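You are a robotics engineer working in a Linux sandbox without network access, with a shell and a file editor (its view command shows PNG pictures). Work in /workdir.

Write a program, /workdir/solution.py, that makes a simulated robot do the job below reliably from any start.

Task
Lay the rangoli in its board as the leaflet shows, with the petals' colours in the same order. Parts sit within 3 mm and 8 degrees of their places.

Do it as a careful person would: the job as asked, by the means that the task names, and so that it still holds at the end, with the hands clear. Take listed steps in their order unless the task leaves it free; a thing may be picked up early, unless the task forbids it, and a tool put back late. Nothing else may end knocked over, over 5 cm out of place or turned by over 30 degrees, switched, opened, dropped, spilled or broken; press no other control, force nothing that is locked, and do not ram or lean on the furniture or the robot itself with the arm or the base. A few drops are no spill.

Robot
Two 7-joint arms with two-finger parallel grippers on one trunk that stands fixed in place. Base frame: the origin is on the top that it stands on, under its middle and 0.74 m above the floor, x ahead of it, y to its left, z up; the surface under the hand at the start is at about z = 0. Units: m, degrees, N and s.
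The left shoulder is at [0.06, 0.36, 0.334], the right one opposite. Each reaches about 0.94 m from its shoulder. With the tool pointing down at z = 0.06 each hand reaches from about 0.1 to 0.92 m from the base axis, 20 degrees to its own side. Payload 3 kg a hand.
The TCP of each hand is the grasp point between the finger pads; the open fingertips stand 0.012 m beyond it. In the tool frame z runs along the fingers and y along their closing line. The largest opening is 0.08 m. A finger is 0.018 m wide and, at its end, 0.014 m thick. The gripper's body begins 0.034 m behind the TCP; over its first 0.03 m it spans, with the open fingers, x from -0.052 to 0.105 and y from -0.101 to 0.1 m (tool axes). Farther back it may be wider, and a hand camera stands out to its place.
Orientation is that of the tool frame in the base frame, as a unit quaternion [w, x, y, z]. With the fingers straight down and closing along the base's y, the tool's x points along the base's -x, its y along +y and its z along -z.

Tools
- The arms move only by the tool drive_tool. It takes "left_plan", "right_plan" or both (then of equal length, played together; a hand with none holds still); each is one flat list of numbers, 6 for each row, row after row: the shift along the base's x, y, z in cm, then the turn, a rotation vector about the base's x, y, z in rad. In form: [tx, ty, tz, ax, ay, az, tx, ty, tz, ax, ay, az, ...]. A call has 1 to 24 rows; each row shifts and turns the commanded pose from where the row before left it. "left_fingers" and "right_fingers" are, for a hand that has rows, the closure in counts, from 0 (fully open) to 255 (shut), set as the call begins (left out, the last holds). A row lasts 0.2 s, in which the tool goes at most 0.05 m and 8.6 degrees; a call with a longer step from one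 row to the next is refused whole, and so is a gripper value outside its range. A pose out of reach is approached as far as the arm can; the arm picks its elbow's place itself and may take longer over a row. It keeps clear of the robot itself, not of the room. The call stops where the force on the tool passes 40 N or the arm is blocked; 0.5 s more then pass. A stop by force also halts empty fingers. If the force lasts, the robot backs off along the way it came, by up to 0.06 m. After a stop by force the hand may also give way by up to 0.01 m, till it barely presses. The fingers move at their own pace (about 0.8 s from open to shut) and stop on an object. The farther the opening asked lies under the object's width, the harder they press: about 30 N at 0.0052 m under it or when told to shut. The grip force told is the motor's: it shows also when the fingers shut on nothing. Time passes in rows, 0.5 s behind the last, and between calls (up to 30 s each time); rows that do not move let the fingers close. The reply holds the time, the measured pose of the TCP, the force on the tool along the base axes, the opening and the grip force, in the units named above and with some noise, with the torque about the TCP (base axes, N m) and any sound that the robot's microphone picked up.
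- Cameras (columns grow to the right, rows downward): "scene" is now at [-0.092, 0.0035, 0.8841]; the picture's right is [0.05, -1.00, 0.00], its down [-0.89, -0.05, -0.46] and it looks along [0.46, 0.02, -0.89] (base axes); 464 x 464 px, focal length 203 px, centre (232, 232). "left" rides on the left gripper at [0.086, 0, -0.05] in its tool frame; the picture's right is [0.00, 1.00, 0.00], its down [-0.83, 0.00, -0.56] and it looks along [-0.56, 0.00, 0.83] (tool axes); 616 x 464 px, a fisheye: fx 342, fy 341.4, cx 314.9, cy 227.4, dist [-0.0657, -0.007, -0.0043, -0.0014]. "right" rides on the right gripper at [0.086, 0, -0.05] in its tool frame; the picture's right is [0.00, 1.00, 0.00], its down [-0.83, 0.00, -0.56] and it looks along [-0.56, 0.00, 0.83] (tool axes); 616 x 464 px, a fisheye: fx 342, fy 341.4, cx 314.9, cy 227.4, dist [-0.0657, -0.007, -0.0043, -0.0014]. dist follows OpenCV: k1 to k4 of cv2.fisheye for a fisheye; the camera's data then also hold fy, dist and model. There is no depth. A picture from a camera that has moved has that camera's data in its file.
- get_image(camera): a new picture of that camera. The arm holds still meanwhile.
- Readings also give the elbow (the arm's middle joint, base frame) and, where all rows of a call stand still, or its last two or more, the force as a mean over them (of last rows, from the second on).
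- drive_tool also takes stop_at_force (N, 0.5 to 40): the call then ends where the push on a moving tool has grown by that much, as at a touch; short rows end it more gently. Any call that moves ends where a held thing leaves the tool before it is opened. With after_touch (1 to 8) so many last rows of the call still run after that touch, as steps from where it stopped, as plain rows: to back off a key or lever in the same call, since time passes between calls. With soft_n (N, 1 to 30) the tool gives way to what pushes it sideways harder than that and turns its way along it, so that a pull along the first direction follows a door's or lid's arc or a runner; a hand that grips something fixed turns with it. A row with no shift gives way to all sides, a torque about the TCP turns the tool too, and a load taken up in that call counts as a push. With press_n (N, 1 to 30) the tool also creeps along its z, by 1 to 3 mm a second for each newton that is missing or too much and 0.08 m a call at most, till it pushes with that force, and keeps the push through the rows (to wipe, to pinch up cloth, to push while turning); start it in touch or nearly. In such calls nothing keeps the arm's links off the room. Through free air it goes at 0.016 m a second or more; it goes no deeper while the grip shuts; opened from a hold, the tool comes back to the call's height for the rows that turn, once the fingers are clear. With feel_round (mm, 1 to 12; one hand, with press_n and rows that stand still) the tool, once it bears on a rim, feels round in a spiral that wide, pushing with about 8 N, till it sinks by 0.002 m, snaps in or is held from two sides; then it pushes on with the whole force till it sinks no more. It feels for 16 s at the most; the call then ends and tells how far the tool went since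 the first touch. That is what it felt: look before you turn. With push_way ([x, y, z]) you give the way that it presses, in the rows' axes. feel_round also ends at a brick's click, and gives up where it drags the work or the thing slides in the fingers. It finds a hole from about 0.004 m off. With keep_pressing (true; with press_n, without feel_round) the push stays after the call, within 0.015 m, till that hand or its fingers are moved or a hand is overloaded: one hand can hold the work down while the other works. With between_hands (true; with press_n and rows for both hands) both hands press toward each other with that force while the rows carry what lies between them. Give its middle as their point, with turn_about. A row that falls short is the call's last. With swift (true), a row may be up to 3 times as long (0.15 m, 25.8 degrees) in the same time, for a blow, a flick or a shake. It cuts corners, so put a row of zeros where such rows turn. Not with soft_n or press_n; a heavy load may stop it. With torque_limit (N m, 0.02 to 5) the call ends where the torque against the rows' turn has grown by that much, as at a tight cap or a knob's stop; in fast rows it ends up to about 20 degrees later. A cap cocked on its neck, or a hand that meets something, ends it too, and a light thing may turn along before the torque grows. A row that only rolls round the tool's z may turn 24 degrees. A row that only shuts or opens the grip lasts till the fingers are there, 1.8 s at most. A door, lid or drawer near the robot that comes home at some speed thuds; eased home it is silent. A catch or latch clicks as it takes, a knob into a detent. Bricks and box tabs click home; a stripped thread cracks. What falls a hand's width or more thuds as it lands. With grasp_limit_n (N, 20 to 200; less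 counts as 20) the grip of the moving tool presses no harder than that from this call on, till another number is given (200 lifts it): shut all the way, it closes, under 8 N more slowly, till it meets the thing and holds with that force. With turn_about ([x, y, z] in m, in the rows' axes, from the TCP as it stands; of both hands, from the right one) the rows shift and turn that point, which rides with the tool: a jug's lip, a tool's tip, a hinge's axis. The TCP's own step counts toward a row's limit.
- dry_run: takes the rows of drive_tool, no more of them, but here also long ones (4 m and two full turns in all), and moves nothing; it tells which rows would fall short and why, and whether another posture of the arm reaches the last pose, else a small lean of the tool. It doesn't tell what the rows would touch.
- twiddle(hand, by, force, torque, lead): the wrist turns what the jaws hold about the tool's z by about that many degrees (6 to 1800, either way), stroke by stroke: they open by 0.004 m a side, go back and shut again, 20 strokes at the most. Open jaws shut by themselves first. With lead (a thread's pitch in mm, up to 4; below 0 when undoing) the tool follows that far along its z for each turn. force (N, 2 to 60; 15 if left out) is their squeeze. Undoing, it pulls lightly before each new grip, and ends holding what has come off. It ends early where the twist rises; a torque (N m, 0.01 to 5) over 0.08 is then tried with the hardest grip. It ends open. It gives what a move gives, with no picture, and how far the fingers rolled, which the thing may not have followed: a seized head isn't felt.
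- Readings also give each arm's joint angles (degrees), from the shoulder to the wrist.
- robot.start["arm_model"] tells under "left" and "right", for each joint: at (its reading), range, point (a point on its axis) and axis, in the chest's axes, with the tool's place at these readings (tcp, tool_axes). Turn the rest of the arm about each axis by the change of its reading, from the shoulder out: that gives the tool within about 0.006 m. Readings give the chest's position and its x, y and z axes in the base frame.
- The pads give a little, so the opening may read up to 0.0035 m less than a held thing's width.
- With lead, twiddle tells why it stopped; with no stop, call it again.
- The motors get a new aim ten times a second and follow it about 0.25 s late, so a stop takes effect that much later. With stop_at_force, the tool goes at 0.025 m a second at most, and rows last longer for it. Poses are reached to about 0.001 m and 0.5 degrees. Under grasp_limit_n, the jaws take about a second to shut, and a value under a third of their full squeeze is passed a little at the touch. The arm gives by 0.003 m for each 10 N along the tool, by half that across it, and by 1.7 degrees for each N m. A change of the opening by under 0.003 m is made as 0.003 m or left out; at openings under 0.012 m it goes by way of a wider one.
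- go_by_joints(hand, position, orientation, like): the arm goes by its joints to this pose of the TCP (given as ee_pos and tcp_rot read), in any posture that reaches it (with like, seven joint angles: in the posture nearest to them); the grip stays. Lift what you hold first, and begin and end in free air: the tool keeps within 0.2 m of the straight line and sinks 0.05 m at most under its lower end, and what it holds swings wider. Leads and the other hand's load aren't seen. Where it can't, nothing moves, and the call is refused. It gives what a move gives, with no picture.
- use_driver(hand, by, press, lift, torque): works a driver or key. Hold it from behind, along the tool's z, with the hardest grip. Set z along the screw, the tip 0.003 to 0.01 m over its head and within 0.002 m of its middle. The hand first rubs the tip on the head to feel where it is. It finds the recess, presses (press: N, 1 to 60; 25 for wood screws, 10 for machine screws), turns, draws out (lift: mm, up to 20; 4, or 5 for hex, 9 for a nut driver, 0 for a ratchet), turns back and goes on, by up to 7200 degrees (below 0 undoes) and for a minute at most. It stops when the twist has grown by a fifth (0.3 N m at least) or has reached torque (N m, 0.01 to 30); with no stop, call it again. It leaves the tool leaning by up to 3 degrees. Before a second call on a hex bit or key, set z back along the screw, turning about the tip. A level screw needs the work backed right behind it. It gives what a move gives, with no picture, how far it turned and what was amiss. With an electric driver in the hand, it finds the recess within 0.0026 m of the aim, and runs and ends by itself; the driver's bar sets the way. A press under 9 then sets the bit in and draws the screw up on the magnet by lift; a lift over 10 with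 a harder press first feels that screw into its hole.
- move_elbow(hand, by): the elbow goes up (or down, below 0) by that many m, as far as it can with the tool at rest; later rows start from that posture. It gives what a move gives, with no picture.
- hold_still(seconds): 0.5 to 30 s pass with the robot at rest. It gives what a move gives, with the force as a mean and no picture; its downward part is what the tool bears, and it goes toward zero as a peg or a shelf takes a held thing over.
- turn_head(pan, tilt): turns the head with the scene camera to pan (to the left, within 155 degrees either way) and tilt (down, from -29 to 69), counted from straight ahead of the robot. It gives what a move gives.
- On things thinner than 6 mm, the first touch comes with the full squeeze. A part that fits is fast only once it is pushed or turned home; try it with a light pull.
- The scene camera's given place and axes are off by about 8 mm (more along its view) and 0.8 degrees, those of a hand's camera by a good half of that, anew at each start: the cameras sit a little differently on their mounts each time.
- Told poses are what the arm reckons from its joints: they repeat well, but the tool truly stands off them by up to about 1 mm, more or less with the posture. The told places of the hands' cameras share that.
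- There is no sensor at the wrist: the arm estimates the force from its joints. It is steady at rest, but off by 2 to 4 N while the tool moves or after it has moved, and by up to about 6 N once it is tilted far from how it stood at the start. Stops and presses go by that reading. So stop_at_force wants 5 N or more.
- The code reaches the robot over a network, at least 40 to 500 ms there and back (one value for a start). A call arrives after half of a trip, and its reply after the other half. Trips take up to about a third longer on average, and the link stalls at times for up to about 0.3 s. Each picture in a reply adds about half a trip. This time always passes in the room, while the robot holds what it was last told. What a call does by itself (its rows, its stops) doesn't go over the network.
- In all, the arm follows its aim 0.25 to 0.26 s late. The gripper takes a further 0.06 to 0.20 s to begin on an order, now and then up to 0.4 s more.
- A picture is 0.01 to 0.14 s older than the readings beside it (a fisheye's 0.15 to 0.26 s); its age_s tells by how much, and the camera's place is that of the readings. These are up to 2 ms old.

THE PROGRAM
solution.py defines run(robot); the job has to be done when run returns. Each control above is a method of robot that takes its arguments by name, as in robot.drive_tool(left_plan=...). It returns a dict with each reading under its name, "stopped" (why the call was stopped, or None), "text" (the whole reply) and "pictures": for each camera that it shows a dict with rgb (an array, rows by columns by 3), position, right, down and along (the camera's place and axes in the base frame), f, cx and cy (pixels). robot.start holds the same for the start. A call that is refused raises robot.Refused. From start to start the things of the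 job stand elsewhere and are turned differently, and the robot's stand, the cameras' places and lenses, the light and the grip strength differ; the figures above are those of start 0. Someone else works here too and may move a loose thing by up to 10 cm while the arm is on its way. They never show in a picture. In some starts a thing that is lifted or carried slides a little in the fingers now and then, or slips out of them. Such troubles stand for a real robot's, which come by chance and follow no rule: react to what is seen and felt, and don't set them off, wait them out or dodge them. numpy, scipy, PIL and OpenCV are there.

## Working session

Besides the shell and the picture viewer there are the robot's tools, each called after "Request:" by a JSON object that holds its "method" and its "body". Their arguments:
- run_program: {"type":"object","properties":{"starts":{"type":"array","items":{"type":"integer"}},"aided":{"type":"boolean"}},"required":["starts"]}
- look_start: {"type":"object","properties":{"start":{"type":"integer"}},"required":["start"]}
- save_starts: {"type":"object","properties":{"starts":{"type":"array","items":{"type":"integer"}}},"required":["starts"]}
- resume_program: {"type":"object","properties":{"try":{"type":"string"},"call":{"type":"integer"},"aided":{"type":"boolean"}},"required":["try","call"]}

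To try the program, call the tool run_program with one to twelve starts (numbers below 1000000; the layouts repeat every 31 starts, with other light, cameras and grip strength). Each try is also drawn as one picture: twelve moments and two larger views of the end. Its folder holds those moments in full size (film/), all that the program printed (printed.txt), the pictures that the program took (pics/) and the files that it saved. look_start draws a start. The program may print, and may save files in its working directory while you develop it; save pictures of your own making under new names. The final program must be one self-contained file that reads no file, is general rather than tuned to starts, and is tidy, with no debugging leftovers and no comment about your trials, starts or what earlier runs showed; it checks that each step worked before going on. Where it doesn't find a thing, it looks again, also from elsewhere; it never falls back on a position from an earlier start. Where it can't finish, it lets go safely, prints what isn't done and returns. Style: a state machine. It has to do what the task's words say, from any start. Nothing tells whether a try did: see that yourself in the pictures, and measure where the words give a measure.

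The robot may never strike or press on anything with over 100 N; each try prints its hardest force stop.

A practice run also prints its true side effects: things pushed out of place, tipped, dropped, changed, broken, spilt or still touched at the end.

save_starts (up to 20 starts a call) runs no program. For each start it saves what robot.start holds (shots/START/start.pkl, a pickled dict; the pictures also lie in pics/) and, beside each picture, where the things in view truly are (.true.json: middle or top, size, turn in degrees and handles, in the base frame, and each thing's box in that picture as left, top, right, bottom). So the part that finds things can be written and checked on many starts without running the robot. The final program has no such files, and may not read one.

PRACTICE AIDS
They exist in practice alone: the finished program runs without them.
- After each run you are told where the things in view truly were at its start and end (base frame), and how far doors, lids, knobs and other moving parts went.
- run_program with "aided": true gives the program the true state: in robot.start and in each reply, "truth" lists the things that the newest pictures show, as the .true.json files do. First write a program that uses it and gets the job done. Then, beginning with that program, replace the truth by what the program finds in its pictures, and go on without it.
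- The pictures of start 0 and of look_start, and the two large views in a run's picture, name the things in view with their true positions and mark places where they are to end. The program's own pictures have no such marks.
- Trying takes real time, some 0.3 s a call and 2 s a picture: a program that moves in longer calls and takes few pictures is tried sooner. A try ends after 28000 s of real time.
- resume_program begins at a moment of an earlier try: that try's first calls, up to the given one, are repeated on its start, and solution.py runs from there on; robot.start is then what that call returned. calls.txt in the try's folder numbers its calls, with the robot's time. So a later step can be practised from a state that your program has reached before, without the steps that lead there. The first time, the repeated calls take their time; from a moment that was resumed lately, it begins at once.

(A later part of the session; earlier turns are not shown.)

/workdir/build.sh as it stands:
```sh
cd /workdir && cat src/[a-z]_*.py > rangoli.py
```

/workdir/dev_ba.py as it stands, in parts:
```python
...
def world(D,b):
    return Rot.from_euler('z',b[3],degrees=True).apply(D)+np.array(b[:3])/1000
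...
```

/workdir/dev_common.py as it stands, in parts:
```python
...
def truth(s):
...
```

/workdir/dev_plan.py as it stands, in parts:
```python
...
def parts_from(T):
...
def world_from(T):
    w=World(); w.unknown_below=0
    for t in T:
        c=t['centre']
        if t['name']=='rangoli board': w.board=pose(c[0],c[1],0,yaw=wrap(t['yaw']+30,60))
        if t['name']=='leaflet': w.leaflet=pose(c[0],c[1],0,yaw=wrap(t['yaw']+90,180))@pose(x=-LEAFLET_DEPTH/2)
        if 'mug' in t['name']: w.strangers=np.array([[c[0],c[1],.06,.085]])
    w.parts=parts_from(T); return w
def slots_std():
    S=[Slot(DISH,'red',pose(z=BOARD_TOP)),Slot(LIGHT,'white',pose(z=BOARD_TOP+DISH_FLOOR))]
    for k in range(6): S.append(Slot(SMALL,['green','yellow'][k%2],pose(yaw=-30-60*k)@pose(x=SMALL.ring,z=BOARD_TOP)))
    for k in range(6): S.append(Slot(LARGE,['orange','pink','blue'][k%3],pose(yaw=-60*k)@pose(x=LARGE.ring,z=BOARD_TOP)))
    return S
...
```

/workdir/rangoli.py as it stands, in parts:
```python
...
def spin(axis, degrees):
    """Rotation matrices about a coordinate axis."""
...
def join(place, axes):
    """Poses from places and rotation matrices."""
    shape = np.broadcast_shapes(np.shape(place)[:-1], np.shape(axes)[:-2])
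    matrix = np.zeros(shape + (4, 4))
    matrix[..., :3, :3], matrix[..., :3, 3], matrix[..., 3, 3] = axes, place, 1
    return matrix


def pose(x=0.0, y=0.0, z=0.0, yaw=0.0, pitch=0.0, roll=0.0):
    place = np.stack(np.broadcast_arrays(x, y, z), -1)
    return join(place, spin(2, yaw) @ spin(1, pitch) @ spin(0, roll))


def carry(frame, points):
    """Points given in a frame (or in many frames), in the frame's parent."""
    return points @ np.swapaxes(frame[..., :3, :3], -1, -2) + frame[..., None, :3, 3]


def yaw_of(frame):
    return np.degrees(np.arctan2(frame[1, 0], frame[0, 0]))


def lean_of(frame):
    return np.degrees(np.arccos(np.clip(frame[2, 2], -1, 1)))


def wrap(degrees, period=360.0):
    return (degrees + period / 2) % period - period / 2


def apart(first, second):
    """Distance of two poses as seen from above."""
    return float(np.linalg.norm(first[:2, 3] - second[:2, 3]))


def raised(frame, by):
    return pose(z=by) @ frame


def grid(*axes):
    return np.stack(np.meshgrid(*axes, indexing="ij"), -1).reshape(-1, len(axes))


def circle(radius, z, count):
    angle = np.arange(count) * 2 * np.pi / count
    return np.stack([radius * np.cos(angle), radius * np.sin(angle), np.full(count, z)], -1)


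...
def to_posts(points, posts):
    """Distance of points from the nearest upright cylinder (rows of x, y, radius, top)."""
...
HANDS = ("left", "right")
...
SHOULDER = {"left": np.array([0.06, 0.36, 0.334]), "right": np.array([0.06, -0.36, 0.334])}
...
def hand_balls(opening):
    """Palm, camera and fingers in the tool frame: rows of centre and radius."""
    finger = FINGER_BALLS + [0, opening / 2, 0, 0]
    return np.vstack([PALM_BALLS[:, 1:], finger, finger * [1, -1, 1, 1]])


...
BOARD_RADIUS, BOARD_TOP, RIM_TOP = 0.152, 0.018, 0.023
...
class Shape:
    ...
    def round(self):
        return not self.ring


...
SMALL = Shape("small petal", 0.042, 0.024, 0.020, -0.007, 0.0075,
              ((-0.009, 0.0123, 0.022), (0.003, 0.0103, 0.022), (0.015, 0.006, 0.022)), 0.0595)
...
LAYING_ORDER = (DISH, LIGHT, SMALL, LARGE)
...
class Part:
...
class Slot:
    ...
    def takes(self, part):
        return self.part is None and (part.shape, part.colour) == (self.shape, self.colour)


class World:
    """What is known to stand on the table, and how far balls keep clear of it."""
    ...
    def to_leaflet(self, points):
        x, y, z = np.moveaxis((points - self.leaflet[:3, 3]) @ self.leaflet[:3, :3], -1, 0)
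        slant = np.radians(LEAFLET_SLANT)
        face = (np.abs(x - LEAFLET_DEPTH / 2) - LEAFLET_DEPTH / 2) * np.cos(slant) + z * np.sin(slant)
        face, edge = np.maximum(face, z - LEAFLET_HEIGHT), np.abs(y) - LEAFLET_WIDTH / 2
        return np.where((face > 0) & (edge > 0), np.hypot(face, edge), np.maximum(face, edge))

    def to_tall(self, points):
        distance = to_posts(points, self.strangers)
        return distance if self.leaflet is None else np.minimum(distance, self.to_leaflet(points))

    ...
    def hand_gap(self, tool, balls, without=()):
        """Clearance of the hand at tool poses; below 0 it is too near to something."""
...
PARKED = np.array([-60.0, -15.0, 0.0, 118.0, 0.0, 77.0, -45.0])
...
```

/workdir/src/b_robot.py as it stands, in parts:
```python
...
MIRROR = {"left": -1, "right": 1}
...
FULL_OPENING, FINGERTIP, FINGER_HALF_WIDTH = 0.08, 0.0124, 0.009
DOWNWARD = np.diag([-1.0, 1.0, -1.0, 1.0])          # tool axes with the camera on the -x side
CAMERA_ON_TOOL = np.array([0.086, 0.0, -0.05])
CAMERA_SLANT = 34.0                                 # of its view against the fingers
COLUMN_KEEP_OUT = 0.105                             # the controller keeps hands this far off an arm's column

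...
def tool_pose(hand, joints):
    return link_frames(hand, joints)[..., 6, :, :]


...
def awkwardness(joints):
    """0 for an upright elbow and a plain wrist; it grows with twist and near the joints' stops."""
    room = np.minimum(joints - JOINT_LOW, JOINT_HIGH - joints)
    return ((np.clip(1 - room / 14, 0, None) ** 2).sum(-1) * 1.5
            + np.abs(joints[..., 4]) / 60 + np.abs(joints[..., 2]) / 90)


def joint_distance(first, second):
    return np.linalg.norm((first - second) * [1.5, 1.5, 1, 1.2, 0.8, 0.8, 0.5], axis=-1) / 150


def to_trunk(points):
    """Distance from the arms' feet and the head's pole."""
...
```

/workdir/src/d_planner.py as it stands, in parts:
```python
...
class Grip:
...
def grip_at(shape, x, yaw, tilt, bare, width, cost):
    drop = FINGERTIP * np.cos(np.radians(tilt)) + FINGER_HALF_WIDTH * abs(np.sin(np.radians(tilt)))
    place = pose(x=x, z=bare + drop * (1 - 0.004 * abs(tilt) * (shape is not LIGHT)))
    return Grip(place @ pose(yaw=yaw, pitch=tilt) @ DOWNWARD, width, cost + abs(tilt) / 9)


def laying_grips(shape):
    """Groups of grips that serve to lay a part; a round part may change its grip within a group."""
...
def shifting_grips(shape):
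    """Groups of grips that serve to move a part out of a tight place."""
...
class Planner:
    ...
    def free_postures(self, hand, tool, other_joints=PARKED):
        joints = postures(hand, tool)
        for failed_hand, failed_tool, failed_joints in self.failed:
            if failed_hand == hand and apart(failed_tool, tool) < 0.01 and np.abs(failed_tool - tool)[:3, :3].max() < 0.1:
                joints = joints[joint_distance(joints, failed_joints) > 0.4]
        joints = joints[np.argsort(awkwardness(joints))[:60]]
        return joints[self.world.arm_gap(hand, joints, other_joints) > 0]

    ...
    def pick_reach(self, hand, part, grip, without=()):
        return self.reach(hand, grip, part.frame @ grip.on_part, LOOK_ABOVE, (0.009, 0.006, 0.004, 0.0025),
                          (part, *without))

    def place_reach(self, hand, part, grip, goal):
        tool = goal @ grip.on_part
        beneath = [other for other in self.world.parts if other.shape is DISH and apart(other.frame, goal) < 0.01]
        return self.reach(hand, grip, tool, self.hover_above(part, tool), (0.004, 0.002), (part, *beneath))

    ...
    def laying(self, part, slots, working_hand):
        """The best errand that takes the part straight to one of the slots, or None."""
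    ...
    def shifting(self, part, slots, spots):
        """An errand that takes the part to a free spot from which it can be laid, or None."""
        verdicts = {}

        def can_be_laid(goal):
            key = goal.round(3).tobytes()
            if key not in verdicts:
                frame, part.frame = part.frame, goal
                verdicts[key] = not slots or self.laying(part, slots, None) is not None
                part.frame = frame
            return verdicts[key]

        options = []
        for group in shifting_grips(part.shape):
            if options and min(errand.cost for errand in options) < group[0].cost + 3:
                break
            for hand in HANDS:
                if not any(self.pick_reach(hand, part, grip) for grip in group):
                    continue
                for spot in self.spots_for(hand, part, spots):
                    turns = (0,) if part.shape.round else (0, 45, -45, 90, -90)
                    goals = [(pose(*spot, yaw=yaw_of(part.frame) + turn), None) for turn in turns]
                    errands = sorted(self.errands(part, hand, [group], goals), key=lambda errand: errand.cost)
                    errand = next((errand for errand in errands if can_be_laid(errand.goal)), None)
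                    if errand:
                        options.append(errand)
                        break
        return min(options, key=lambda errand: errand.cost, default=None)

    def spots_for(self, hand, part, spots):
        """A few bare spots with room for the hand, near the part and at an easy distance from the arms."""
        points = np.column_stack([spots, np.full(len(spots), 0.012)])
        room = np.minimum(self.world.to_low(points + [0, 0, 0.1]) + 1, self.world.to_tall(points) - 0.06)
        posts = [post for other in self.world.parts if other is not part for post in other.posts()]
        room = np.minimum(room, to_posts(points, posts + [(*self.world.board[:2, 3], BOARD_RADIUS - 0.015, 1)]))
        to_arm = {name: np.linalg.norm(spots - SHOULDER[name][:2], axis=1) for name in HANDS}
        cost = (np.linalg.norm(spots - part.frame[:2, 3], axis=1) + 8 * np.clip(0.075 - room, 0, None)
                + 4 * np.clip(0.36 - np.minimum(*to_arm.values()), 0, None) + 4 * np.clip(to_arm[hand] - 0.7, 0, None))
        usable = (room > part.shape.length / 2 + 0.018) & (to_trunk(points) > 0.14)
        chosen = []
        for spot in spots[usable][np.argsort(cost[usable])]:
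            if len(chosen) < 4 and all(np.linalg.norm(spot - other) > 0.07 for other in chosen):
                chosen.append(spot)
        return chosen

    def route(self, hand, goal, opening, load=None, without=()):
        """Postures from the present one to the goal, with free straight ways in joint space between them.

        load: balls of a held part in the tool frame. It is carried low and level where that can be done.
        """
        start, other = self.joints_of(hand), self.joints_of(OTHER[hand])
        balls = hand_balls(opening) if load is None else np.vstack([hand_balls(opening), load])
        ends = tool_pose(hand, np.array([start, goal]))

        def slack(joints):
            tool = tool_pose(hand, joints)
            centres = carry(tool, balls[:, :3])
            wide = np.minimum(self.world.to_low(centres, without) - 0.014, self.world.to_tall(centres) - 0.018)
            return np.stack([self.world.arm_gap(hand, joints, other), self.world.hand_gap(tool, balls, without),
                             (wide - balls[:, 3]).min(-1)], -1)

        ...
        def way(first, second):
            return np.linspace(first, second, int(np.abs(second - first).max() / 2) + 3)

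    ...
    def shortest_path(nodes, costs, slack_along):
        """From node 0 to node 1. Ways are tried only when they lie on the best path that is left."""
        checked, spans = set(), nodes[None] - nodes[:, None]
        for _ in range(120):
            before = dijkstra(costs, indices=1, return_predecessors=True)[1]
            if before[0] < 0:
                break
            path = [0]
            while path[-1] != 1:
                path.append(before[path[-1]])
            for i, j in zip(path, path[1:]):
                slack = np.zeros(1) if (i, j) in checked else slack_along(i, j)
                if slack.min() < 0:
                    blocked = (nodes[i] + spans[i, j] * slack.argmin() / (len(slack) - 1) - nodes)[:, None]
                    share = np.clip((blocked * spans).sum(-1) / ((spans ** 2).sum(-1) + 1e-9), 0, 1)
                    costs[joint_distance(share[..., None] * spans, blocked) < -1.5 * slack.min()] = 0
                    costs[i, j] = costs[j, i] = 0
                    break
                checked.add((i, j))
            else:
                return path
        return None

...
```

```bash
cd /workdir && cat > /tmp/t.py <<'EOF'
import sys; sys.path.insert(0,'/workdir')
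from dev_plan import *
w=World(); w.unknown_below=0; w.board=pose(0.4,0.3)
J={h:PARKED.copy() for h in HANDS}; P=Planner(w,lambda h:J[h])
az=-45
for tilt in (0,-15,15,-28,30,45):
  print('tilt',tilt,'  rel yaw 0..345; 0=camera to the base')
  for r in (.13,.15,.17,.19,.21,.23,.25,.27,.29,.31,.33):
    row=''
    for y in range(0,360,15):
        p=Part(SMALL,'g',pose(.06+r*np.cos(np.radians(az)),-.36+r*np.sin(np.radians(az)),0,yaw=az+y))
        g=grip_at(SMALL,0,0,tilt,.005,.024,0); R=P.pick_reach('right',p,g)
        if R: row+='F' if abs(R.joints[0][4])>100 else 'n'
        else: row+='.' if w.hand_gap(p.frame@g.on_part,hand_balls(.03))>0 else ' '
    print('%.2f |%s|'%(r,row))
for s in (18,25):
    print([(str(p),p.frame[:2,3],round(yaw_of(p.frame))) for p in world_from(truth(s)).parts if np.hypot(p.frame[0,3]-.22,abs(p.frame[1,3])-.53)<.15])
EOF
python /tmp/t.py
```

```text
tilt 0   rel yaw 0..345; 0=camera to the base
0.13 |                        |
0.15 |                        |
0.17 |          .....         |
0.19 |   .     .......     .  |
0.21 |  .... FF......... .... |
0.23 |FF...FFFFF...........FFF|
0.25 |FFFFFFFFFFFFFFFFFFFFFFFF|
0.27 |FFFFFFFFFFFFFFFFFFFFFFFF|
0.29 |FFFFFFFFFFFFFFFFFFFFFFFF|
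0.31 |............nnnnnnn.....|
0.33 |nnnnnnnnnnnnnnnnnnnnnnnn|
tilt -15   rel yaw 0..345; 0=camera to the base
0.13 |                        |
0.15 |          FFFFF         |
0.17 |         FFFFFFF        |
0.19 |        FFFFFFFFF       |
0.21 |   .   FFFFFFFFFFF   .  |
0.23 | FFFFFFFFF.....FFFFFFFFF|
0.25 |FFFFFFFFFn..n.nnFFFFFFFF|
0.27 |FFFFFFFFnnnnnnnnnFFFFFFF|
0.29 |FFFFFFFnnnnnnnnnnnFFFFFF|
0.31 |FFFnnFnnnnnnnnnnnnnFFFFF|
0.33 |FFFnnnnnnnnnnnnnnnnnFnFF|
tilt 15   rel yaw 0..345; 0=camera to the base
0.13 |                        |
0.15 |                        |
0.17 |   F                 F  |
0.19 |  FFF     .....     FFF |
0.21 |FFFFFF   .......   FFFFF|
0.23 |...FFFFF.FFF.FFFFFFFFF..|
0.25 |nnnnFFFF.FFFFFFFFFFFFnnn|
0.27 |nnnnnFFFFFFFFFFFFFFFnnnn|
0.29 |nnnnnnnFFFFFFFFFFFFnnnnn|
0.31 |nnnnnnnnnnFFFFFnnFnnnnnn|
0.33 |nnnnnnnnnnFFFFFnnnnnnnnn|
tilt -28   rel yaw 0..345; 0=camera to the base
0.13 |          .....         |
0.15 |         .......        |
0.17 |        F.......F       |
0.19 |        .........       |
0.21 |      FF.nnnnnnn.FF     |
0.23 |  .FFFFFnnnnnnnnnFFFFF. |
0.25 |...FFFFnnnnnnnnnnnFFFF..|
0.27 |.FFFFFFnnnnnnnnnnnnFFFFF|
0.29 |FFFFFFnnnnnnnnnnnnnFFFFF|
0.31 |FFFFnnnnnnnnnnnnnnnnFFFF|
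0.33 |FFFFFnnnnnnnnnnnnnnnFFFF|
tilt 30   rel yaw 0..345; 0=camera to the base
0.13 |                        |
0.15 |                        |
0.17 |  ...               ... |
0.19 |nnn..               ..nn|
0.21 |nnnn.FF           FF.nnn|
0.23 |nnnnn.FFFF.....FFFF.nnnn|
0.25 |nnnnnnFFFF.....FFFFnnnnn|
0.27 |nnnnnnnFFFF...FFFFnnnnnn|
0.29 |nnnnnnnFFFFF.FFFFFnnnnnn|
0.31 |nnnnnnnnFFFFFFFFFnnnnnnn|
0.33 |nnnnnnnnnFFFFFFFnnnnnnnn|
tilt 45   rel yaw 0..345; 0=camera to the base
0.13 |                        |
0.15 |nnnn                 nnn|
0.17 |nnnnn               nnnn|
0.19 |nnnnn.             nnnnn|
0.21 |nnnnnn.           .nnnnn|
0.23 |nnnnnn.F         Fnnnnnn|
0.25 |nnnnnnnFFF.....FFFnnnnnn|
0.27 |nnnnnnnnFFF...FFFnnnnnnn|
0.29 |nnnnnnnnFFF...FFFnnnnnnn|
0.31 |nnnnnnnnFFF...FFnnnnnnnn|
0.33 |nnnnnnnnnFFF.FFFnnnnnnnn|
[('yellow small petal', array([ 0.104, -0.569]), 105), ('green small petal', array([ 0.336, -0.524]), -126), ('yellow small petal', array([ 0.282, -0.516]), 94), ('green small petal', array([ 0.227, -0.566]), -128)]
[('orange large petal', array([0.289, 0.506]), 80), ('orange large petal', array([0.22 , 0.487]), -96), ('blue large petal', array([0.264, 0.659]), -111)]
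```

```bash
cd /workdir && cat > /tmp/t.py <<'EOF'
import sys; sys.path.insert(0,'/workdir')
from dev_plan import *
for s,xy,h in ((18,(.227,-.566),'right'),(25,(.22,.487),'left')):
    w=world_from(truth(s)); J={h:PARKED.copy() for h in HANDS}; P=Planner(w,lambda h:J[h])
    p=[p for p in w.parts if np.hypot(*(p.frame[:2,3]-xy))<.01][0]
    w.parts=[p]
    spots=grid(np.arange(.15,.62,.02),np.arange(-.6,.6,.02)); sp=P.spots_for(h,p,spots); print(sp)
    n=0
    for G in shifting_grips(p.shape)[:60]:
        r=P.pick_reach(h,p,G[0])
        if r:
            n+=1
            if n<6: print(G[0].cost,r.joints[0].round(),[[bool(P.place_reach(h,p,G[0],pose(*x,yaw=yaw_of(p.frame)+t))) for t in (0,45,90)] for x in sp[:2]])
    print(n)
    S=slots_std()
    for x in sp:
        out=[]
        for t in (0,45,-45,90,-90):
            f=p.frame; p.frame=pose(*x,yaw=yaw_of(f)+t); out.append(''.join('1' if P.laying(p,[k],None) else '0' for k in S if k.takes(p))); p.frame=f
        print(x,out)
EOF
python /tmp/t.py
```

```text
[array([ 0.33, -0.6 ]), array([ 0.37, -0.54]), array([ 0.41, -0.6 ]), array([ 0.41, -0.48])]
0.0 [ -22.   17.  -36.  151. -147.  -18. -141.] [[False, True, True], [True, True, True]]
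0.0 [ -22.   17.  -36.  151. -147.  -18.   39.] [[False, True, True], [True, True, True]]
1.0 [-75.  17.  36. 151. 148. -18. -62.] [[False, True, True], [False, True, True]]
1.0 [ -21.   17.  -36.  151. -147.  -18.   40.] [[False, True, True], [False, True, True]]
1.0 [-78.  17.  36. 151. 147. -18. -63.] [[False, False, False], [False, False, True]]
60
[ 0.33 -0.6 ] ['111', '111', '111', '111', '111']
[ 0.37 -0.54] ['111', '111', '111', '111', '111']
[ 0.41 -0.6 ] ['111', '111', '111', '111', '111']
[ 0.41 -0.48] ['111', '111', '111', '111', '111']
[array([0.35, 0.58]), array([0.39, 0.52]), array([0.41, 0.44]), array([0.27, 0.58])]
1.6666666666666667 [ -38.   19.  -19.  152. -150.  -27.   -2.] [[True, True, False], [True, True, False]]
1.6666666666666667 [ -38.   19.  -19.  152. -150.  -27. -182.] [[True, True, False], [True, True, False]]
2.4 [ -22.   10.  -26.  159. -159.  -13.   40.] [[True, True, True], [True, False, True]]
2.666666666666667 [ -36.   20.  -21.  151. -149.  -28.   -3.] [[True, True, False], [True, True, False]]
2.666666666666667 [ 47.  16. -60. 166. 154.  -2. -81.] [[False, True, True], [True, True, True]]
21
[0.35 0.58] ['10', '10', '10', '10', '10']
[0.39 0.52] ['10', '10', '10', '10', '10']
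[0.41 0.44] ['10', '10', '10', '10', '10']
[0.27 0.58] ['10', '10', '10', '10', '10']
```

```bash
cd /workdir && python - <<'EOF'
s=open('src/d_planner.py').read()
s=s.replace("< -1.5 * slack.min()]","< -0.7 * slack.min()]").replace("for _ in range(120):","for _ in range(200):")
s=s.replace('''        options = []
        for group in shifting_grips(part.shape):''','''        layers = [hand for hand in HANDS if any(
            self.place_reach(hand, part, grip, self.world.board @ slot.on_board)
            for slot in slots if slot.takes(part) for group in laying_grips(part.shape) for grip in group)]
        if slots and not layers:
            return None
        options = []
        for group in shifting_grips(part.shape):''')
s=s.replace("self.spots_for(hand, part, spots):","self.spots_for(part, spots, hand, layers or [hand]):")
old=s[s.index("    def spots_for"):s.index("        usable = (room")]
new='''    def spots_for(self, part, spots, hand, next_hands):
        """A few bare spots with room for the fingers, near the part and at an easy distance from the arms."""
        points = np.column_stack([spots, np.full(len(spots), 0.012)])
        posts = [post for other in self.world.parts if other is not part for post in other.posts()]
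        posts.append((*self.world.board[:2, 3], BOARD_RADIUS - 0.005, 1))
        room = np.minimum(to_posts(points, posts), self.world.to_tall(points) - 0.06)
        to_arm = {name: np.linalg.norm(spots - SHOULDER[name][:2], axis=1) for name in HANDS}
        strain = {name: 4 * np.clip(np.abs(to_arm[name] - 0.52) - 0.17, 0, None) for name in HANDS}
        cost = (np.linalg.norm(spots - part.frame[:2, 3], axis=1) + 8 * np.clip(0.075 - room, 0, None)
                + strain[hand] + 2 * np.min([strain[name] for name in next_hands], 0)
                + 6 * np.clip(0.27 - np.minimum(*to_arm.values()), 0, None))
'''
s=s.replace(old,new)
s=s.replace("if len(chosen) < 4 and all(np.linalg.norm(spot - other) > 0.07 for other in chosen):","if len(chosen) < 5 and all(np.linalg.norm(spot - other) > 0.08 for other in chosen):")
open('src/d_planner.py','w').write(s)
EOF
sh build.sh; export OMP_NUM_THREADS=1 OPENBLAS_NUM_THREADS=1; (timeout 570 python dev_plan.py 0 2 10 18 > /tmp/p0.txt 2>&1 &  timeout 570 python dev_plan.py 1 25 > /tmp/p1.txt 2>&1; wait); cat /tmp/p0.txt /tmp/p1.txt | sed 's/  */ /g' | cut -c1-170
```

```text
[[-0.966 0.259 -0. 0.299]
 [ 0.259 0.966 0. -0.774]
 [ 0. 0. -1. 0.448]
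 [ 0. 0. 0. 1. ]]
0 RRRRRLLLLLLRRR 17.5
 yellow small petal [ 0.245 -0.422] right slot tilt 15 cost 8.0 [ -32. 16. -10. 157. -148. -23. 7.] 1 4 zmax 0.10
 blue large petal [0.256 0.321] right slot tilt 15 cost 5.9 [54. 50. 20. 87. -1. 46. 87.] 2 1 zmax 0.14
2 RRRRRLLRRRRLLR 12.6
 red lamp dish [ 0.225 -0.396] right slot tilt 15 cost 6.9 [ -7. 15. 16. 160. 151. -22. 2.] 1 1 zmax 0.10
 green small petal [ 0.126 -0.557] right slot tilt 15 cost 10.7 [ -40. 22. -38. 151. -155. -29. -30.] 1 1 zmax 0.10
 blue large petal [0.224 0.247] right slot tilt 0 cost 6.6 [ 75. 36. 1. 109. -1. 35. -88.] 2 3 zmax 0.10
10 RRRRRLRRRRRRLR 11.4
 white tea light [ 0.529 -0.648] right slot tilt 0 cost 5.6 [-32. 26. 0. 127. -0. 27. -4.] 1 3 zmax 0.11
 green small petal [ 0.336 -0.524] right slot tilt 15 cost 5.8 [-23. 3. -4. 164. 58. 18. 44.] 1 1 zmax 0.10
 yellow small petal [ 0.282 -0.516] right slot tilt 0 cost 7.9 [-64. 18. 37. 149. 147. -20. -92.] 1 1 zmax 0.10
 green small petal [ 0.227 -0.566] right [ 0.23 -0.02] tilt 0 cost 5.4 [ -22. 17. -36. 151. -147. -18. -141.] 2 1 zmax 0.10
 yellow small petal [ 0.104 -0.569] right [ 0.33 -0.6 ] tilt 30 cost 6.5 [-28. 1. -49. 167. -1. 42. -2.] 1 1 zmax 0.10
 yellow small petal [ 0.33 -0.6 ] right slot tilt 0 cost 5.6 [ -40. 7. -1. 161. 1. 11. -192.] 1 1 zmax 0.10
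 blue large petal [0.123 0.166] left slot tilt 15 cost 10.3 [ 84. 20. -25. 150. -154. -29. -190.] 2 4 zmax 0.10
 orange large petal [0.14 0.008] right [0.21 0. ] tilt 0 cost 3.9 [ 77. 9. 0. 159. -0. 12. -78.] 1 1 zmax 0.10
18 RRRRRRrLrRRRLLLrL 21.1
[[-0.966 0.259 -0. 0.299]
 [ 0.259 0.966 0. -0.774]
 [ 0. 0. -1. 0.448]
 [ 0. 0. 0. 1. ]]
 white tea light [0.093 0.037] right [0.19 0.06] tilt 28 cost 4.3 [ 76. 19. 7. 137. 5. 52. -171.] 1 1 zmax 0.10
 green small petal [ 0.245 -0.188] right slot tilt 0 cost 5.3 [ 68. 14. -33. 153. -153. -17. -16.] 1 1 zmax 0.11
 yellow small petal [ 0.601 -0.047] right [ 0.61 -0.1 ] tilt 0 cost 3.1 [ 29. 36. 1. 109. -1. 35. -99.] 3 1 zmax 0.10
 yellow small petal [0.513 0.235] right [0.43 0.08] tilt 0 cost 3.5 [53. 55. -0. 73. 0. 52. 74.] 1 1 zmax 0.10
 pink large petal [0.371 0.582] left slot tilt 15 cost 7.2 [ -3. 13. -29. 164. 1. -9. -154.] 3 1 zmax 0.10
 blue large petal [0.285 0.576] left slot tilt 15 cost 8.2 [-42. 3. -3. 163. 31. 25. 27.] 1 1 zmax 0.10
1 RrRRRRRrRrRLLLLL 23.5
 orange large petal [0.289 0.506] left slot tilt 0 cost 5.1 [ -2. 17. -38. 151. -147. -19. 9.] 1 1 zmax 0.10
 blue large petal [0.264 0.659] left slot tilt 0 cost 5.7 [-54. 8. -2. 161. 1. 12. 12.] 1 3 zmax 0.10
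 pink large petal [0.408 0.482] left slot tilt 15 cost 8.8 [-65. 14. 37. 166. -14. -8. -29.] 2 1 zmax 0.11
 orange large petal [0.22 0.487] left [0.21 0.04] tilt 15 cost 7.9 [ -36. 19. -21. 152. -149. -27. -3.] 1 4 zmax 0.10
25 RRRRRRRRLLLLLlR 19.3
```

```bash
cd /workdir && git init -q 2>/dev/null; mv src/d_planner.py src/e_planner.py && cat > src/d_view.py <<'EOF'
# ---------------------------------------------------------------- pictures

class View:
    """A picture with its camera. For a hand camera, `clear` leaves out the hand and the dark corners."""

    def __init__(self, picture, hand=None, tool=None, opening=FULL_OPENING):
        u, _, v = np.linalg.svd(np.array([picture[axis] for axis in ("right", "down", "along")], float).T)
        self.told = self.frame = join(np.array(picture["position"], float), u @ v)
        self.focal = np.array([picture["f"], picture.get("fy", picture["f"])])
        self.centre = np.array([picture["cx"], picture["cy"]])
        self.distortion = np.array(picture["dist"], float) if picture.get("model") == "fisheye" else None
        self.raw = self.rgb = np.asarray(picture["rgb"], np.float32)
        self.hand, self.tool = hand, tool
        self.clear = np.ones(self.rgb.shape[:2], np.uint8)
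        if hand:
            self.clear[:] = 0
            cv2.circle(self.clear, self.centre.round().astype(int), int(0.9 * self.focal[0]), 1, -1)
            balls = hand_balls(opening)
            balls = balls[(np.abs(balls[:, 0]) < 0.02) & (balls[:, 2] > -0.06)]
            centres = carry(tool, balls[:, :3])
            for pixel, radius in zip(self.project(centres), (balls[:, 3] + 0.003) * self.scale(centres)):
                cv2.circle(self.clear, pixel.round().astype(int), int(radius), 0, -1)

    def correct(self, mount_error, gains):
        self.frame, self.rgb = self.told @ mount_error, self.raw * np.float32(gains)
        return self

    @property
    def place(self):
        return self.frame[:3, 3]

    def scale(self, points):
        """Pixels for a metre at these points."""
        return self.focal[0] / np.linalg.norm(points - self.place, axis=-1)

    def project(self, points, frame=None):
        frame = self.frame if frame is None else frame
        local = (points - frame[:3, 3]) @ frame[:3, :3]
        if self.distortion is None:
            return self.centre + self.focal * local[..., :2] / np.maximum(local[..., 2:], 1e-3)
        off_axis = np.hypot(local[..., :1], local[..., 1:2]) + 1e-9
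        angle = np.minimum(np.arctan2(off_axis, local[..., 2:]), 1.4)
        bent = angle * np.polyval([*self.distortion[::-1], 1], angle ** 2)
        return self.centre + self.focal * local[..., :2] * bent / off_axis

    def ground(self, pixels, height):
        """Where the rays of pixels come down to a height."""
        flat = (np.reshape(pixels, (-1, 1, 2)) - self.centre) / self.focal
        if self.distortion is not None:
            flat = cv2.fisheye.undistortPoints(flat, np.eye(3), self.distortion)
        rays = np.column_stack([flat[:, 0], np.ones(len(flat))]) @ self.frame[:3, :3].T
        return self.place + rays * (height - self.place[2]) / np.minimum(rays[:, 2:], -1e-3)

    def sample(self, image, points, frame=None):
        return read_pixels(image, self.project(points, frame))

    def sees(self, points, world, frame=None):
        """Whether points lie in the clear part of the picture, with nothing known in between."""
        place = (self.frame if frame is None else frame)[:3, 3]
        between = points[..., None, :] + np.linspace(0, 0.8, 9)[:, None] * (place - points)[..., None, :]
        columns = [(*shoulder[:2], 0.07, 0.42) for shoulder in SHOULDER.values()]
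        gap = np.minimum(to_trunk(between), to_posts(between, columns))
        if world.leaflet is not None:
            gap = np.minimum(gap, world.to_leaflet(between))
        return (self.sample(self.clear, points, frame) > 0) & (gap.min(-1) > 0.003)


def read_pixels(image, pixels):
    """Interpolated values of an image at pixels of any shape; 0 outside it."""
    flat = pixels.reshape(-1, 2).astype(np.float32)
    padded = np.vstack([flat, np.zeros((1000 - len(flat) % 1000, 2), np.float32)]).reshape(-1, 1000, 2)
    values = cv2.remap(image, padded, None, cv2.INTER_LINEAR).reshape(-1, *image.shape[2:])
    return values[:len(flat)].reshape(pixels.shape[:-1] + image.shape[2:])


EOF
python - <<'EOF'
s=open('/workdir/src/e_planner.py').read()
s=s.replace('''    def route(self, hand, goal''','''    def viewpoint(self, hand, target, distance, yaws, tilts):
        """The best posture whose camera has the target in the clear middle of its picture, or None."""
        best, best_cost = None, np.inf
        for rank, tilt in enumerate(tilts):
            for yaw in yaws:
                tool = pose(*target, yaw=yaw, pitch=tilt) @ DOWNWARD @ pose(*-(CAMERA_ON_TOOL + distance * SIGHT_LINE))
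                if self.world.hand_gap(tool, hand_balls(FULL_OPENING)) > 0.02:
                    joints = self.free_postures(hand, tool)
                    costs = awkwardness(joints) + joint_distance(joints, self.joints_of(hand)) + 0.4 * rank
                    if len(joints) and costs.min() < best_cost:
                        best, best_cost = joints[costs.argmin()], costs.min()
        return best

    def lookouts(self, hand, height):
        """Easy postures all round an arm's column from which its camera looks down."""
        found = []
        for azimuth, radius in grid(np.arange(-110, 111, 22), (0.3, 0.42, 0.56)):
            for yaw, tilt in ((180, 25), (180, 0), (0, 0), (90, 10), (-90, 10)):
                tool = (pose(*SHOULDER[hand][:2], yaw=azimuth) @ pose(x=radius, z=height, yaw=yaw, pitch=tilt)
                        @ DOWNWARD @ pose(*-CAMERA_ON_TOOL))
                if tool[0, 3] > -0.05 and self.world.hand_gap(tool, hand_balls(FULL_OPENING)) > 0.02:
                    found += [joints for joints in self.free_postures(hand, tool)[:1] if awkwardness(joints) < 1.2]
        return found

    def route(self, hand, goal''')
open('/workdir/src/e_planner.py','w').write(s)
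s=open('/workdir/src/b_robot.py').read()
s=s.replace('''CAMERA_SLANT = 34.0                                 # of its view against the fingers
''','''SIGHT_LINE = spin(1, -25.0)[:, 2]                   # through the middle of what the fingers leave of its picture
''')
open('/workdir/src/b_robot.py','w').write(s)
EOF
cat > src/g_arms.py <<'EOF'
# ---------------------------------------------------------------- driving the robot

ROW_TIME, MOST_ROWS = 0.2, 24
TOUCH_FORCE = 8.0


class Arms:
    """The robot's controls in terms of poses, with its last readings."""

    def __init__(self, robot):
        self.robot, self.reading = robot, robot.start
        self.aim = {hand: self.tool(hand) for hand in HANDS}

    def joints(self, hand):
        return np.array(self.reading[f"{hand}_joint angles"], float)

    def tool(self, hand):
        w, x, y, z = self.reading[f"{hand}_tcp_rot"]
        return join(np.array(self.reading[f"{hand}_ee_pos"], float), Rotation.from_quat([x, y, z, w]).as_matrix())

    def width(self, hand):
        return self.reading[f"{hand}_width"]

    def rows(self, hand, legs):
        """Rows that lead from the present aim through the legs, each a pose and a speed."""
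        rows, last = [], self.aim[hand]
        for target, speed in legs:
            shift = target[:3, 3] - last[:3, 3]
            turn = Rotation.from_matrix(target[:3, :3] @ last[:3, :3].T).as_rotvec()
            count = int(max(np.linalg.norm(shift) / (speed * ROW_TIME), np.degrees(np.linalg.norm(turn)) / 7)) + 1
            rows += [np.r_[shift * 100, turn] / count] * count
            last = target
        return np.array(rows)

    def in_reach(self, hand, *targets):
        rows = self.rows(hand, [(target, 0.2) for target in targets])[:MOST_ROWS]
        return "fall short" not in self.robot.dry_run(**{f"{hand}_plan": rows.ravel().tolist()})["text"]

    def drive(self, hand, *legs, feeling=False, opening=None):
        """Moves along straight legs. Returns whether the hand went all the way."""
        rows, extras = self.rows(hand, legs), {}
        if feeling:
            extras["stop_at_force"] = TOUCH_FORCE
        if opening is not None:
            extras[f"{hand}_fingers"] = round(255 * (1 - min(opening / FULL_OPENING, 1)))
        for first in range(0, len(rows), MOST_ROWS):
            plan = rows[first:first + MOST_ROWS].ravel().tolist()
            self.reading = self.robot.drive_tool(**{f"{hand}_plan": plan}, **extras)
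            if self.reading["stopped"]:
                break
        arrived = not self.reading["stopped"] and np.linalg.norm((self.tool(hand) - legs[-1][0])[:3, 3]) < 0.004
        self.aim[hand] = legs[-1][0] if arrived else self.tool(hand)
        return arrived

    def fingers(self, hand, opening):
        self.drive(hand, (self.aim[hand], 1), opening=opening)

    def swing(self, hand, goal):
        """Goes straight through joint space, in pieces short enough for the controller to take them so."""
        start = self.joints(hand)
        places = tool_pose(hand, np.linspace(start, goal, 13))[:, :3, 3]
        bulge = np.linalg.norm(places - np.linspace(places[0], places[-1], 13), axis=1).max()
        if bulge > 0.13 or places[:, 2].min() < places[[0, -1], 2].min() - 0.03:
            return self.swing(hand, (start + goal) / 2) and self.swing(hand, goal)
        target = tool_pose(hand, goal)
        x, y, z, w = Rotation.from_matrix(target[:3, :3]).as_quat().tolist()
        try:
            self.reading = self.robot.go_by_joints(hand=hand, position=target[:3, 3].tolist(),
                                                   orientation=[w, x, y, z], like=goal.tolist())
        except self.robot.Refused:
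            return False
        arrived = not self.reading["stopped"] and np.linalg.norm((self.tool(hand) - target)[:3, 3]) < 0.006
        self.aim[hand] = target if arrived else self.tool(hand)
        return arrived

    def view(self, camera):
        """A picture taken after the arm has come to rest."""
        time.sleep(0.35)
        picture = self.robot.get_image(camera=camera)["pictures"][camera]
        return View(picture, camera, self.tool(camera), self.width(camera)) if camera in HANDS else View(picture)


EOF
cat > dev_log.py <<'EOF'
import pickle,time,numpy as np
class Logged:
    """records every call and reply"""
    def __init__(s,robot,verbose=True):
        s._r=robot; s.start=robot.start; s.Refused=robot.Refused; s.log=[('start',{},robot.start)]; s.truth=robot.start.get('truth'); s.verbose=verbose; s.tag=None
    def __getattr__(s,name):
        f=getattr(s._r,name)
        def call(**kw):
            try: r=f(**kw)
            except s.Refused as e:
                s.log.append((name,kw,('refused',str(e)))); print('   REFUSED',name,kw.get('hand'),np.round(kw.get('position',0),3),np.round(kw.get('like',0)),str(e)[:200]); raise
            if r.get('truth'): s.truth=r['truth']
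            r=dict(r); r['tag']=s.tag
            s.log.append((name,kw,r))
            if r.get('stopped'): print('   STOPPED',name,r['stopped'])
            if name=='dry_run' and 'short' in r['text']: print('   DRY',r['text'][:300])
            if name=='go_by_joints':
                d=np.abs(np.array(r[kw['hand']+'_joint angles'])-kw['like']).max()
                if d>8: print('   posture off by',round(d),np.round(kw['like']),r[kw['hand']+'_joint angles'])
            return r
        return call
    def save(s): pickle.dump(s.log,open('log.pkl','wb'))
EOF
cat > solution.py <<'EOF'
import sys; sys.path.insert(0,'/workdir')
from dev_plan import *
from dev_log import Logged
def run(robot):
    R=Logged(robot)
    try: work(R)
    finally: R.save()
def things(R):
    T=R.truth
    return T['things'] if isinstance(T,dict) else T
def work(R):
    A=Arms(R); w=World(); P=Planner(w,A.joints); t0=time.time()
    def go(h,q,load=None,without=()):
        r=P.route(h,q,A.width(h),load,without)
        if r is None: print('   NO ROUTE'); return False
        return all(A.swing(h,x) for x in r)
    for h in HANDS:
        T=A.aim[h].copy(); T[2,3]=max(T[2,3],.36); A.drive(h,(T,.2)); go(h,PARKED)
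    R.tag='scene'; A.view('scene'); w2=world_from(things(R)); w.board,w.leaflet,w.parts,w.strangers=w2.board,w2.leaflet,w2.parts,w2.strangers
    w.unknown_below=.09
    cells=grid(np.arange(.03,.7,.03),np.arange(-.84,.85,.03),[.01]); cells=cells[np.linalg.norm(cells[:,:2]-w.board[:2,3],axis=1)<.62]
    cells=cells[(to_trunk(cells)>.02)&(w.to_leaflet(cells)>.02)]; unseen=np.ones(len(cells),bool)
    def snap(h,tag):
        R.tag=tag; v=A.view(h); unseen[v.sees(cells,w)&(v.scale(cells)>700)]=False
        for p in parts_from(things(R)):
            if not any(apart(p.frame,q.frame)<.01 for q in w.parts) and tag=='survey': w.parts.append(p)
        return v
    for h in HANDS:
        B=w.board[:3,3]; az=np.degrees(np.arctan2(*(B-SHOULDER[h])[1::-1]))
        for d,yaw,tilts,off in ((.34,180,(25,10),0),(.25,90,(5,20),-.03),(.22,-20,(0,15),-.05)):
            q=P.viewpoint(h,B+[off,0,0],d,az+MIRROR[h]*yaw+np.array([0,30,-30]),tilts)
            if q is not None and go(h,q): v=snap(h,'board')
            else: print('no board view',h,d)
        if h=='right':
            q=P.viewpoint(h,carry(w.leaflet,np.array([[.025,-.135,.066]]))[0],.22,yaw_of(w.leaflet)+np.array([0,25,-25]),(-20,-5))
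            if q is not None and go(h,q): snap(h,'leaflet')
        L=P.lookouts(h,.33); mount=np.linalg.inv(v.tool)@v.frame
        cover=[]
        for q in L:
            f=tool_pose(h,q)@mount; cover.append(v.sees(cells,w,f)&(np.linalg.norm(cells-f[:3,3],axis=1)<.48))
        cover=np.array(cover); mine=(cells[:,1]*-MIRROR[h]>0) if h=='left' else np.ones(len(cells),bool)
        while True:
            g=(cover&unseen&mine).sum(1); k=np.argmax(g/(1+.3*joint_distance(np.array(L),A.joints(h))))
            if g[k]<8: break
            if go(h,L[k]): snap(h,'survey')
            cover[k]=False
        print(h,'lookouts',len(L),'unseen',unseen.sum(),len(cells),round(time.time()-t0))
        if h=='left': go(h,PARKED)
    print('parts',len(w.parts)); w.unknown_below=0; S=slots_std(); hand='right'
    spots=grid(np.arange(.15,.62,.02),np.arange(-.5,.5,.02))
    def find(part,near):
        c=[p for p in parts_from(things(R)) if (p.shape,p.colour)==(part.shape,part.colour)]
        return min(c,key=lambda p:apart(p.frame,near)) if c else None
    for sh in LAYING_ORDER:
      for n in range(12):
        todo=[p for p in w.parts if p.shape is sh and not any(x.part is p for x in S)]
        if not todo: break
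        es=[e for p in todo if (e:=P.laying(p,S,hand))] or [e for p in todo if (e:=P.shifting(p,S,spots))]
        if not es: print('STUCK'); break
        e=min(es,key=lambda e:e.cost); part=e.part; G=e.pick.grip
        if e.hand!=hand: go(hand,PARKED)
        h=hand=e.hand
        print(len(R.log)-1,part,part.frame[:2,3],h,e.slot,'tilt',round(180-lean_of(e.pick.tool)),e.pick_joints.round(),round(time.time()-t0))
        if not go(h,e.pick_joints): P.failed.append((h,e.pick.tool,e.pick_joints)); continue
        snap(h,'pick'); p=find(part,part.frame)
        if p is None or apart(p.frame,part.frame)>.005:
            print('   moved'); snap('right' if 0 else h,'pick'); R.tag='x'; A.view('scene'); p=find(part,part.frame); part.frame=p.frame; continue
        T=e.pick.tool; top=A.aim[h]
        if not A.in_reach(h,T): P.failed.append((h,T,e.pick_joints)); continue
        if not A.drive(h,(raised(T,.016),.025),(T,.015),feeling=True,opening=e.pick.opening): print('   descent',A.tool(h)[:3,3]-T[:3,3])
        A.fingers(h,0); wd=A.width(h); err=(A.tool(h)-T)[:3,3]*1000; jl=A.joints(h)
        A.drive(h,(top,.12))
        if A.width(h)<.01: print('   LOST at lift'); snap(h,'lost'); A.fingers(h,.07); R.tag='x'; A.view('scene'); part.frame=find(part,part.frame).frame; continue
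        GG=[Grip(pose(yaw=y)@G.on_part,G.width,0) for y in (range(0,360,15) if sh.round else (0,))]
        opts=[(c+joint_distance(j,A.joints(h)),j,r) for g in GG if (r:=P.place_reach(h,part,g,e.goal)) for c,j in zip(r.costs,r.joints)]
        _,q,r=min(opts,key=lambda o:o[0])
        b=part.balls(); b[:,:3]=carry(np.linalg.inv(G.on_part),b[:,:3])
        ok=go(h,q,b,(part,))
        if A.width(h)<.01: print('   LOST'); snap(h,'lost'); A.fingers(h,.07); R.tag='x'; A.view('scene'); part.frame=find(part,part.frame).frame; continue
        if not ok: print('   carry failed'); return
        snap(h,'hover'); top=A.aim[h]; T=r.tool
        p=find(part,A.tool(h)); exp=A.tool(h)@np.linalg.inv(r.grip.on_part); off=(p.frame-exp)[:3,3]*1000
        if not A.in_reach(h,T): print('   place out of reach')
        A.drive(h,(raised(T,.012),.12)); e1=(A.tool(h)-raised(T,.012))[:3,3]*1000
        ok=A.drive(h,(raised(T,.007),.02),(T,.006),feeling=True); e2=(A.tool(h)-T)[:3,3]*1000; F=A.reading[h+'_contact_force']
        A.fingers(h,A.width(h)+.008); A.drive(h,(raised(A.aim[h],.02),.06),(top,.15)); snap(h,'placed'); p=find(part,e.goal)
        print('   w',wd,'err',err.round(1),'inhand',off.round(1),round(wrap(yaw_of(p.frame)-yaw_of(exp))),'down',ok,e1.round(1),e2.round(1),F,'end',((p.frame-e.goal)[:3,3]*1000).round(1),round(wrap(yaw_of(p.frame)-yaw_of(e.goal))))
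        part.frame=p.frame
        if e.slot: e.slot.part=part
    for d in (.3,.22):
        q=P.viewpoint(hand,w.board[:3,3],d,range(0,360,30),(25,10)); go(hand,q); A.fingers(hand,.08); snap(hand,'final')
    go(hand,PARKED); print('clock',A.reading['clock'],round(time.time()-t0))
EOF
sh build.sh; python -c "import rangoli"
```

```text
(no output)
```

Request:
{"method": "run_program", "body": {"starts": [0], "aided": true}}

```text
start 0: the program crashed; ended at 12 s after 6 calls; force stops 0; side effects: none; picture: runs/009_start0/film.png
truly, at the start (base frame, m): rangoli board middle [0.365, -0.065, 0.012], turned -95.0 degrees; small yellow petal middle [0.438, -0.357, 0.01], turned -117.0 degrees; small green petal middle [0.156, -0.155, 0.01], turned -101.0 degrees; small yellow petal middle [0.432, -0.264, 0.01], turned 160.0 degrees; small green petal middle [0.337, -0.263, 0.01], turned 175.0 degrees; small yellow petal middle [0.617, -0.347, 0.01], turned -23.0 degrees; small green petal middle [0.36, -0.323, 0.01], turned 167.0 degrees; large pink petal middle [0.198, 0.229, 0.01], turned -11.0 degrees; large orange petal middle [0.602, 0.323, 0.01], turned -125.0 degrees; large blue petal middle [0.337, 0.205, 0.01], turned -101.0 degrees; large pink petal middle [0.29, 0.356, 0.01], turned 23.0 degrees; large orange petal middle [0.487, 0.345, 0.01], turned -119.0 degrees; large blue petal middle [0.465, 0.236, 0.01], turned -86.0 degrees; lamp dish middle [0.344, -0.405, 0.01], turned -164.0 degrees; tea light middle [0.511, -0.306, 0.017], turned -152.0 degrees; leaflet middle [0.659, 0.032, 0.133], turned -89.0 degrees
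truly, at the end (base frame, m): rangoli board middle [0.365, -0.065, 0.012], turned -95.0 degrees; small yellow petal middle [0.438, -0.357, 0.01], turned -117.0 degrees; small green petal middle [0.156, -0.155, 0.01], turned -101.0 degrees; small yellow petal middle [0.432, -0.264, 0.01], turned 160.0 degrees; small green petal middle [0.337, -0.263, 0.01], turned 175.0 degrees; small yellow petal middle [0.617, -0.347, 0.01], turned -23.0 degrees; small green petal middle [0.36, -0.323, 0.01], turned 167.0 degrees; large pink petal middle [0.198, 0.229, 0.01], turned -11.0 degrees; large orange petal middle [0.602, 0.323, 0.01], turned -125.0 degrees; large blue petal middle [0.337, 0.205, 0.01], turned -101.0 degrees; large pink petal middle [0.29, 0.356, 0.01], turned 23.0 degrees; large orange petal middle [0.487, 0.345, 0.01], turned -119.0 degrees; large blue petal middle [0.465, 0.236, 0.01], turned -86.0 degrees; lamp dish middle [0.344, -0.405, 0.01], turned -164.0 degrees; tea light middle [0.511, -0.306, 0.017], turned -152.0 degrees
Traceback (most recent call last):
  File "solution.py", line 6, in run
    try: work(R)
         ~~~~^^^
  File "solution.py", line 22, in work
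    cells=cells[(to_trunk(cells)>.02)&(w.to_leaflet(cells)>.02)]; unseen=np.ones(len(cells),bool)
                                       ~~~~~~~~~~~~^^^^^^^
  File "/workdir/rangoli.py", line 309, in to_leaflet
    x, y, z = np.moveaxis((points - self.leaflet[:3, 3]) @ self.leaflet[:3, :3], -1, 0)
                                    ~~~~~~~~~~~~^^^^^^^
TypeError: 'NoneType' object is not subscriptable
```

```bash
cd /workdir && cat runs/009_start0/printed.txt | head; cat runs/009_start0/calls.txt; ls runs/009_start0/pics
```

```text
Traceback (most recent call last):
  File "solution.py", line 6, in run
    try: work(R)
         ~~~~^^^
  File "solution.py", line 22, in work
    cells=cells[(to_trunk(cells)>.02)&(w.to_leaflet(cells)>.02)]; unseen=np.ones(len(cells),bool)
1 0.9 s drive_tool
2 4.0 s go_by_joints
3 6.1 s go_by_joints
4 7.5 s drive_tool
5 11.1 s go_by_joints
6 11.8 s get_image
000_left.json
000_left.png
000_right.json
000_right.png
000_scene.json
000_scene.png
008_scene.json
008_scene.png
```

View /workdir/runs/009_start0/film.png

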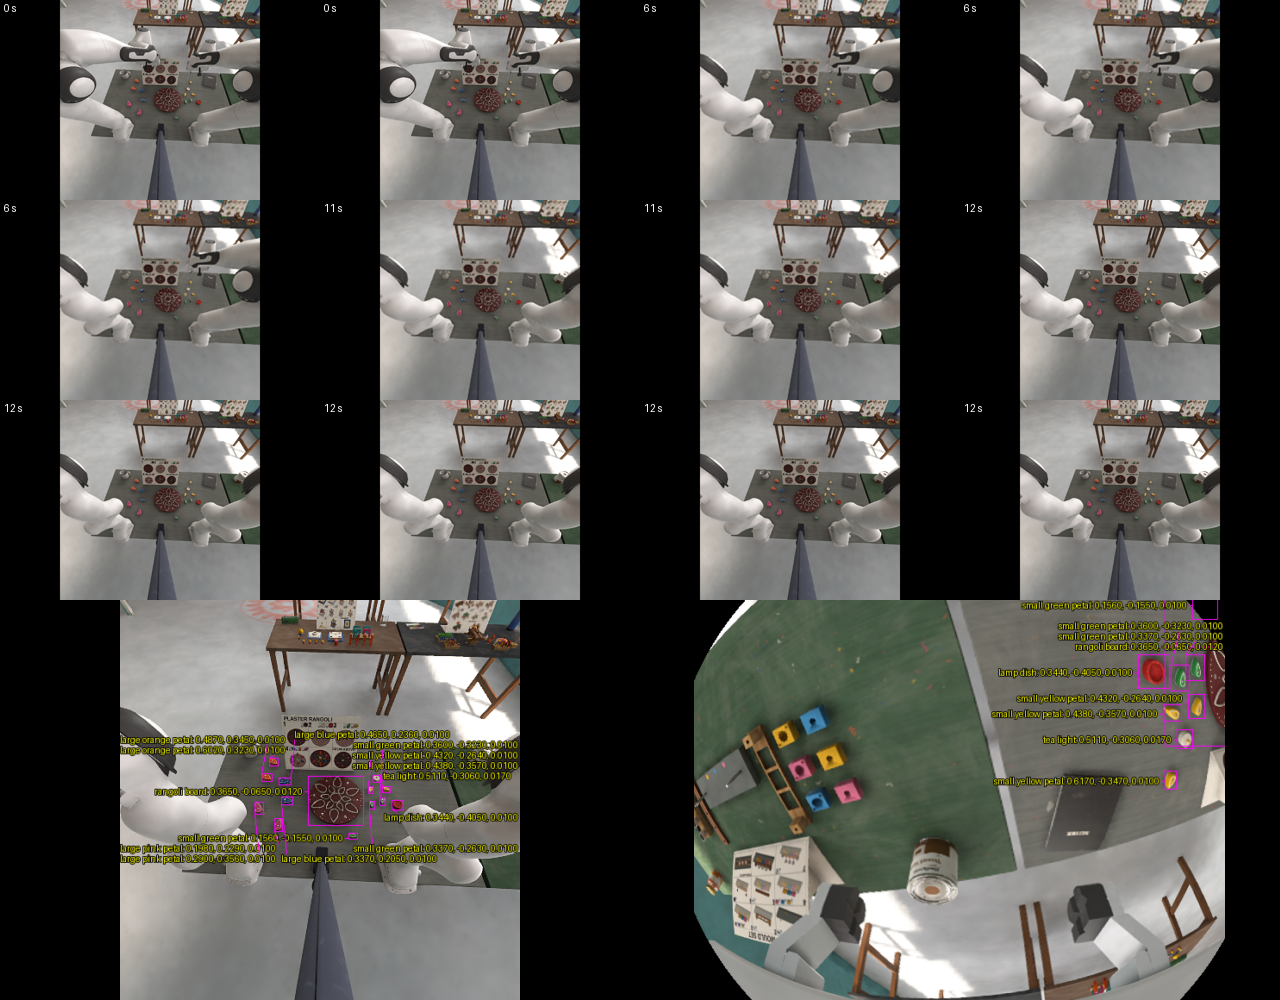

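```bash
cd /workdir && python - <<'EOF'
s=open('solution.py').read()
s=s.replace("    A=Arms(R); w=World();","    leaf=world_from(things(R)).leaflet; A=Arms(R); w=World();")
s=s.replace("w2.board,w2.leaflet,w2.parts,w2.strangers","w2.board,leaf,w2.parts,np.array([[.68,w2.board[1,3]+.51,.075,.085]])")
open('solution.py','w').write(s)
s=open('src/e_planner.py').read()
s=s.replace("if tool[0, 3] > -0.05 and self","if tool[0, 3] > -0.05 and abs(tool[1, 3]) < 0.8 and self")
open('src/e_planner.py','w').write(s)
EOF
sh build.sh
```

```text
(no output)
```

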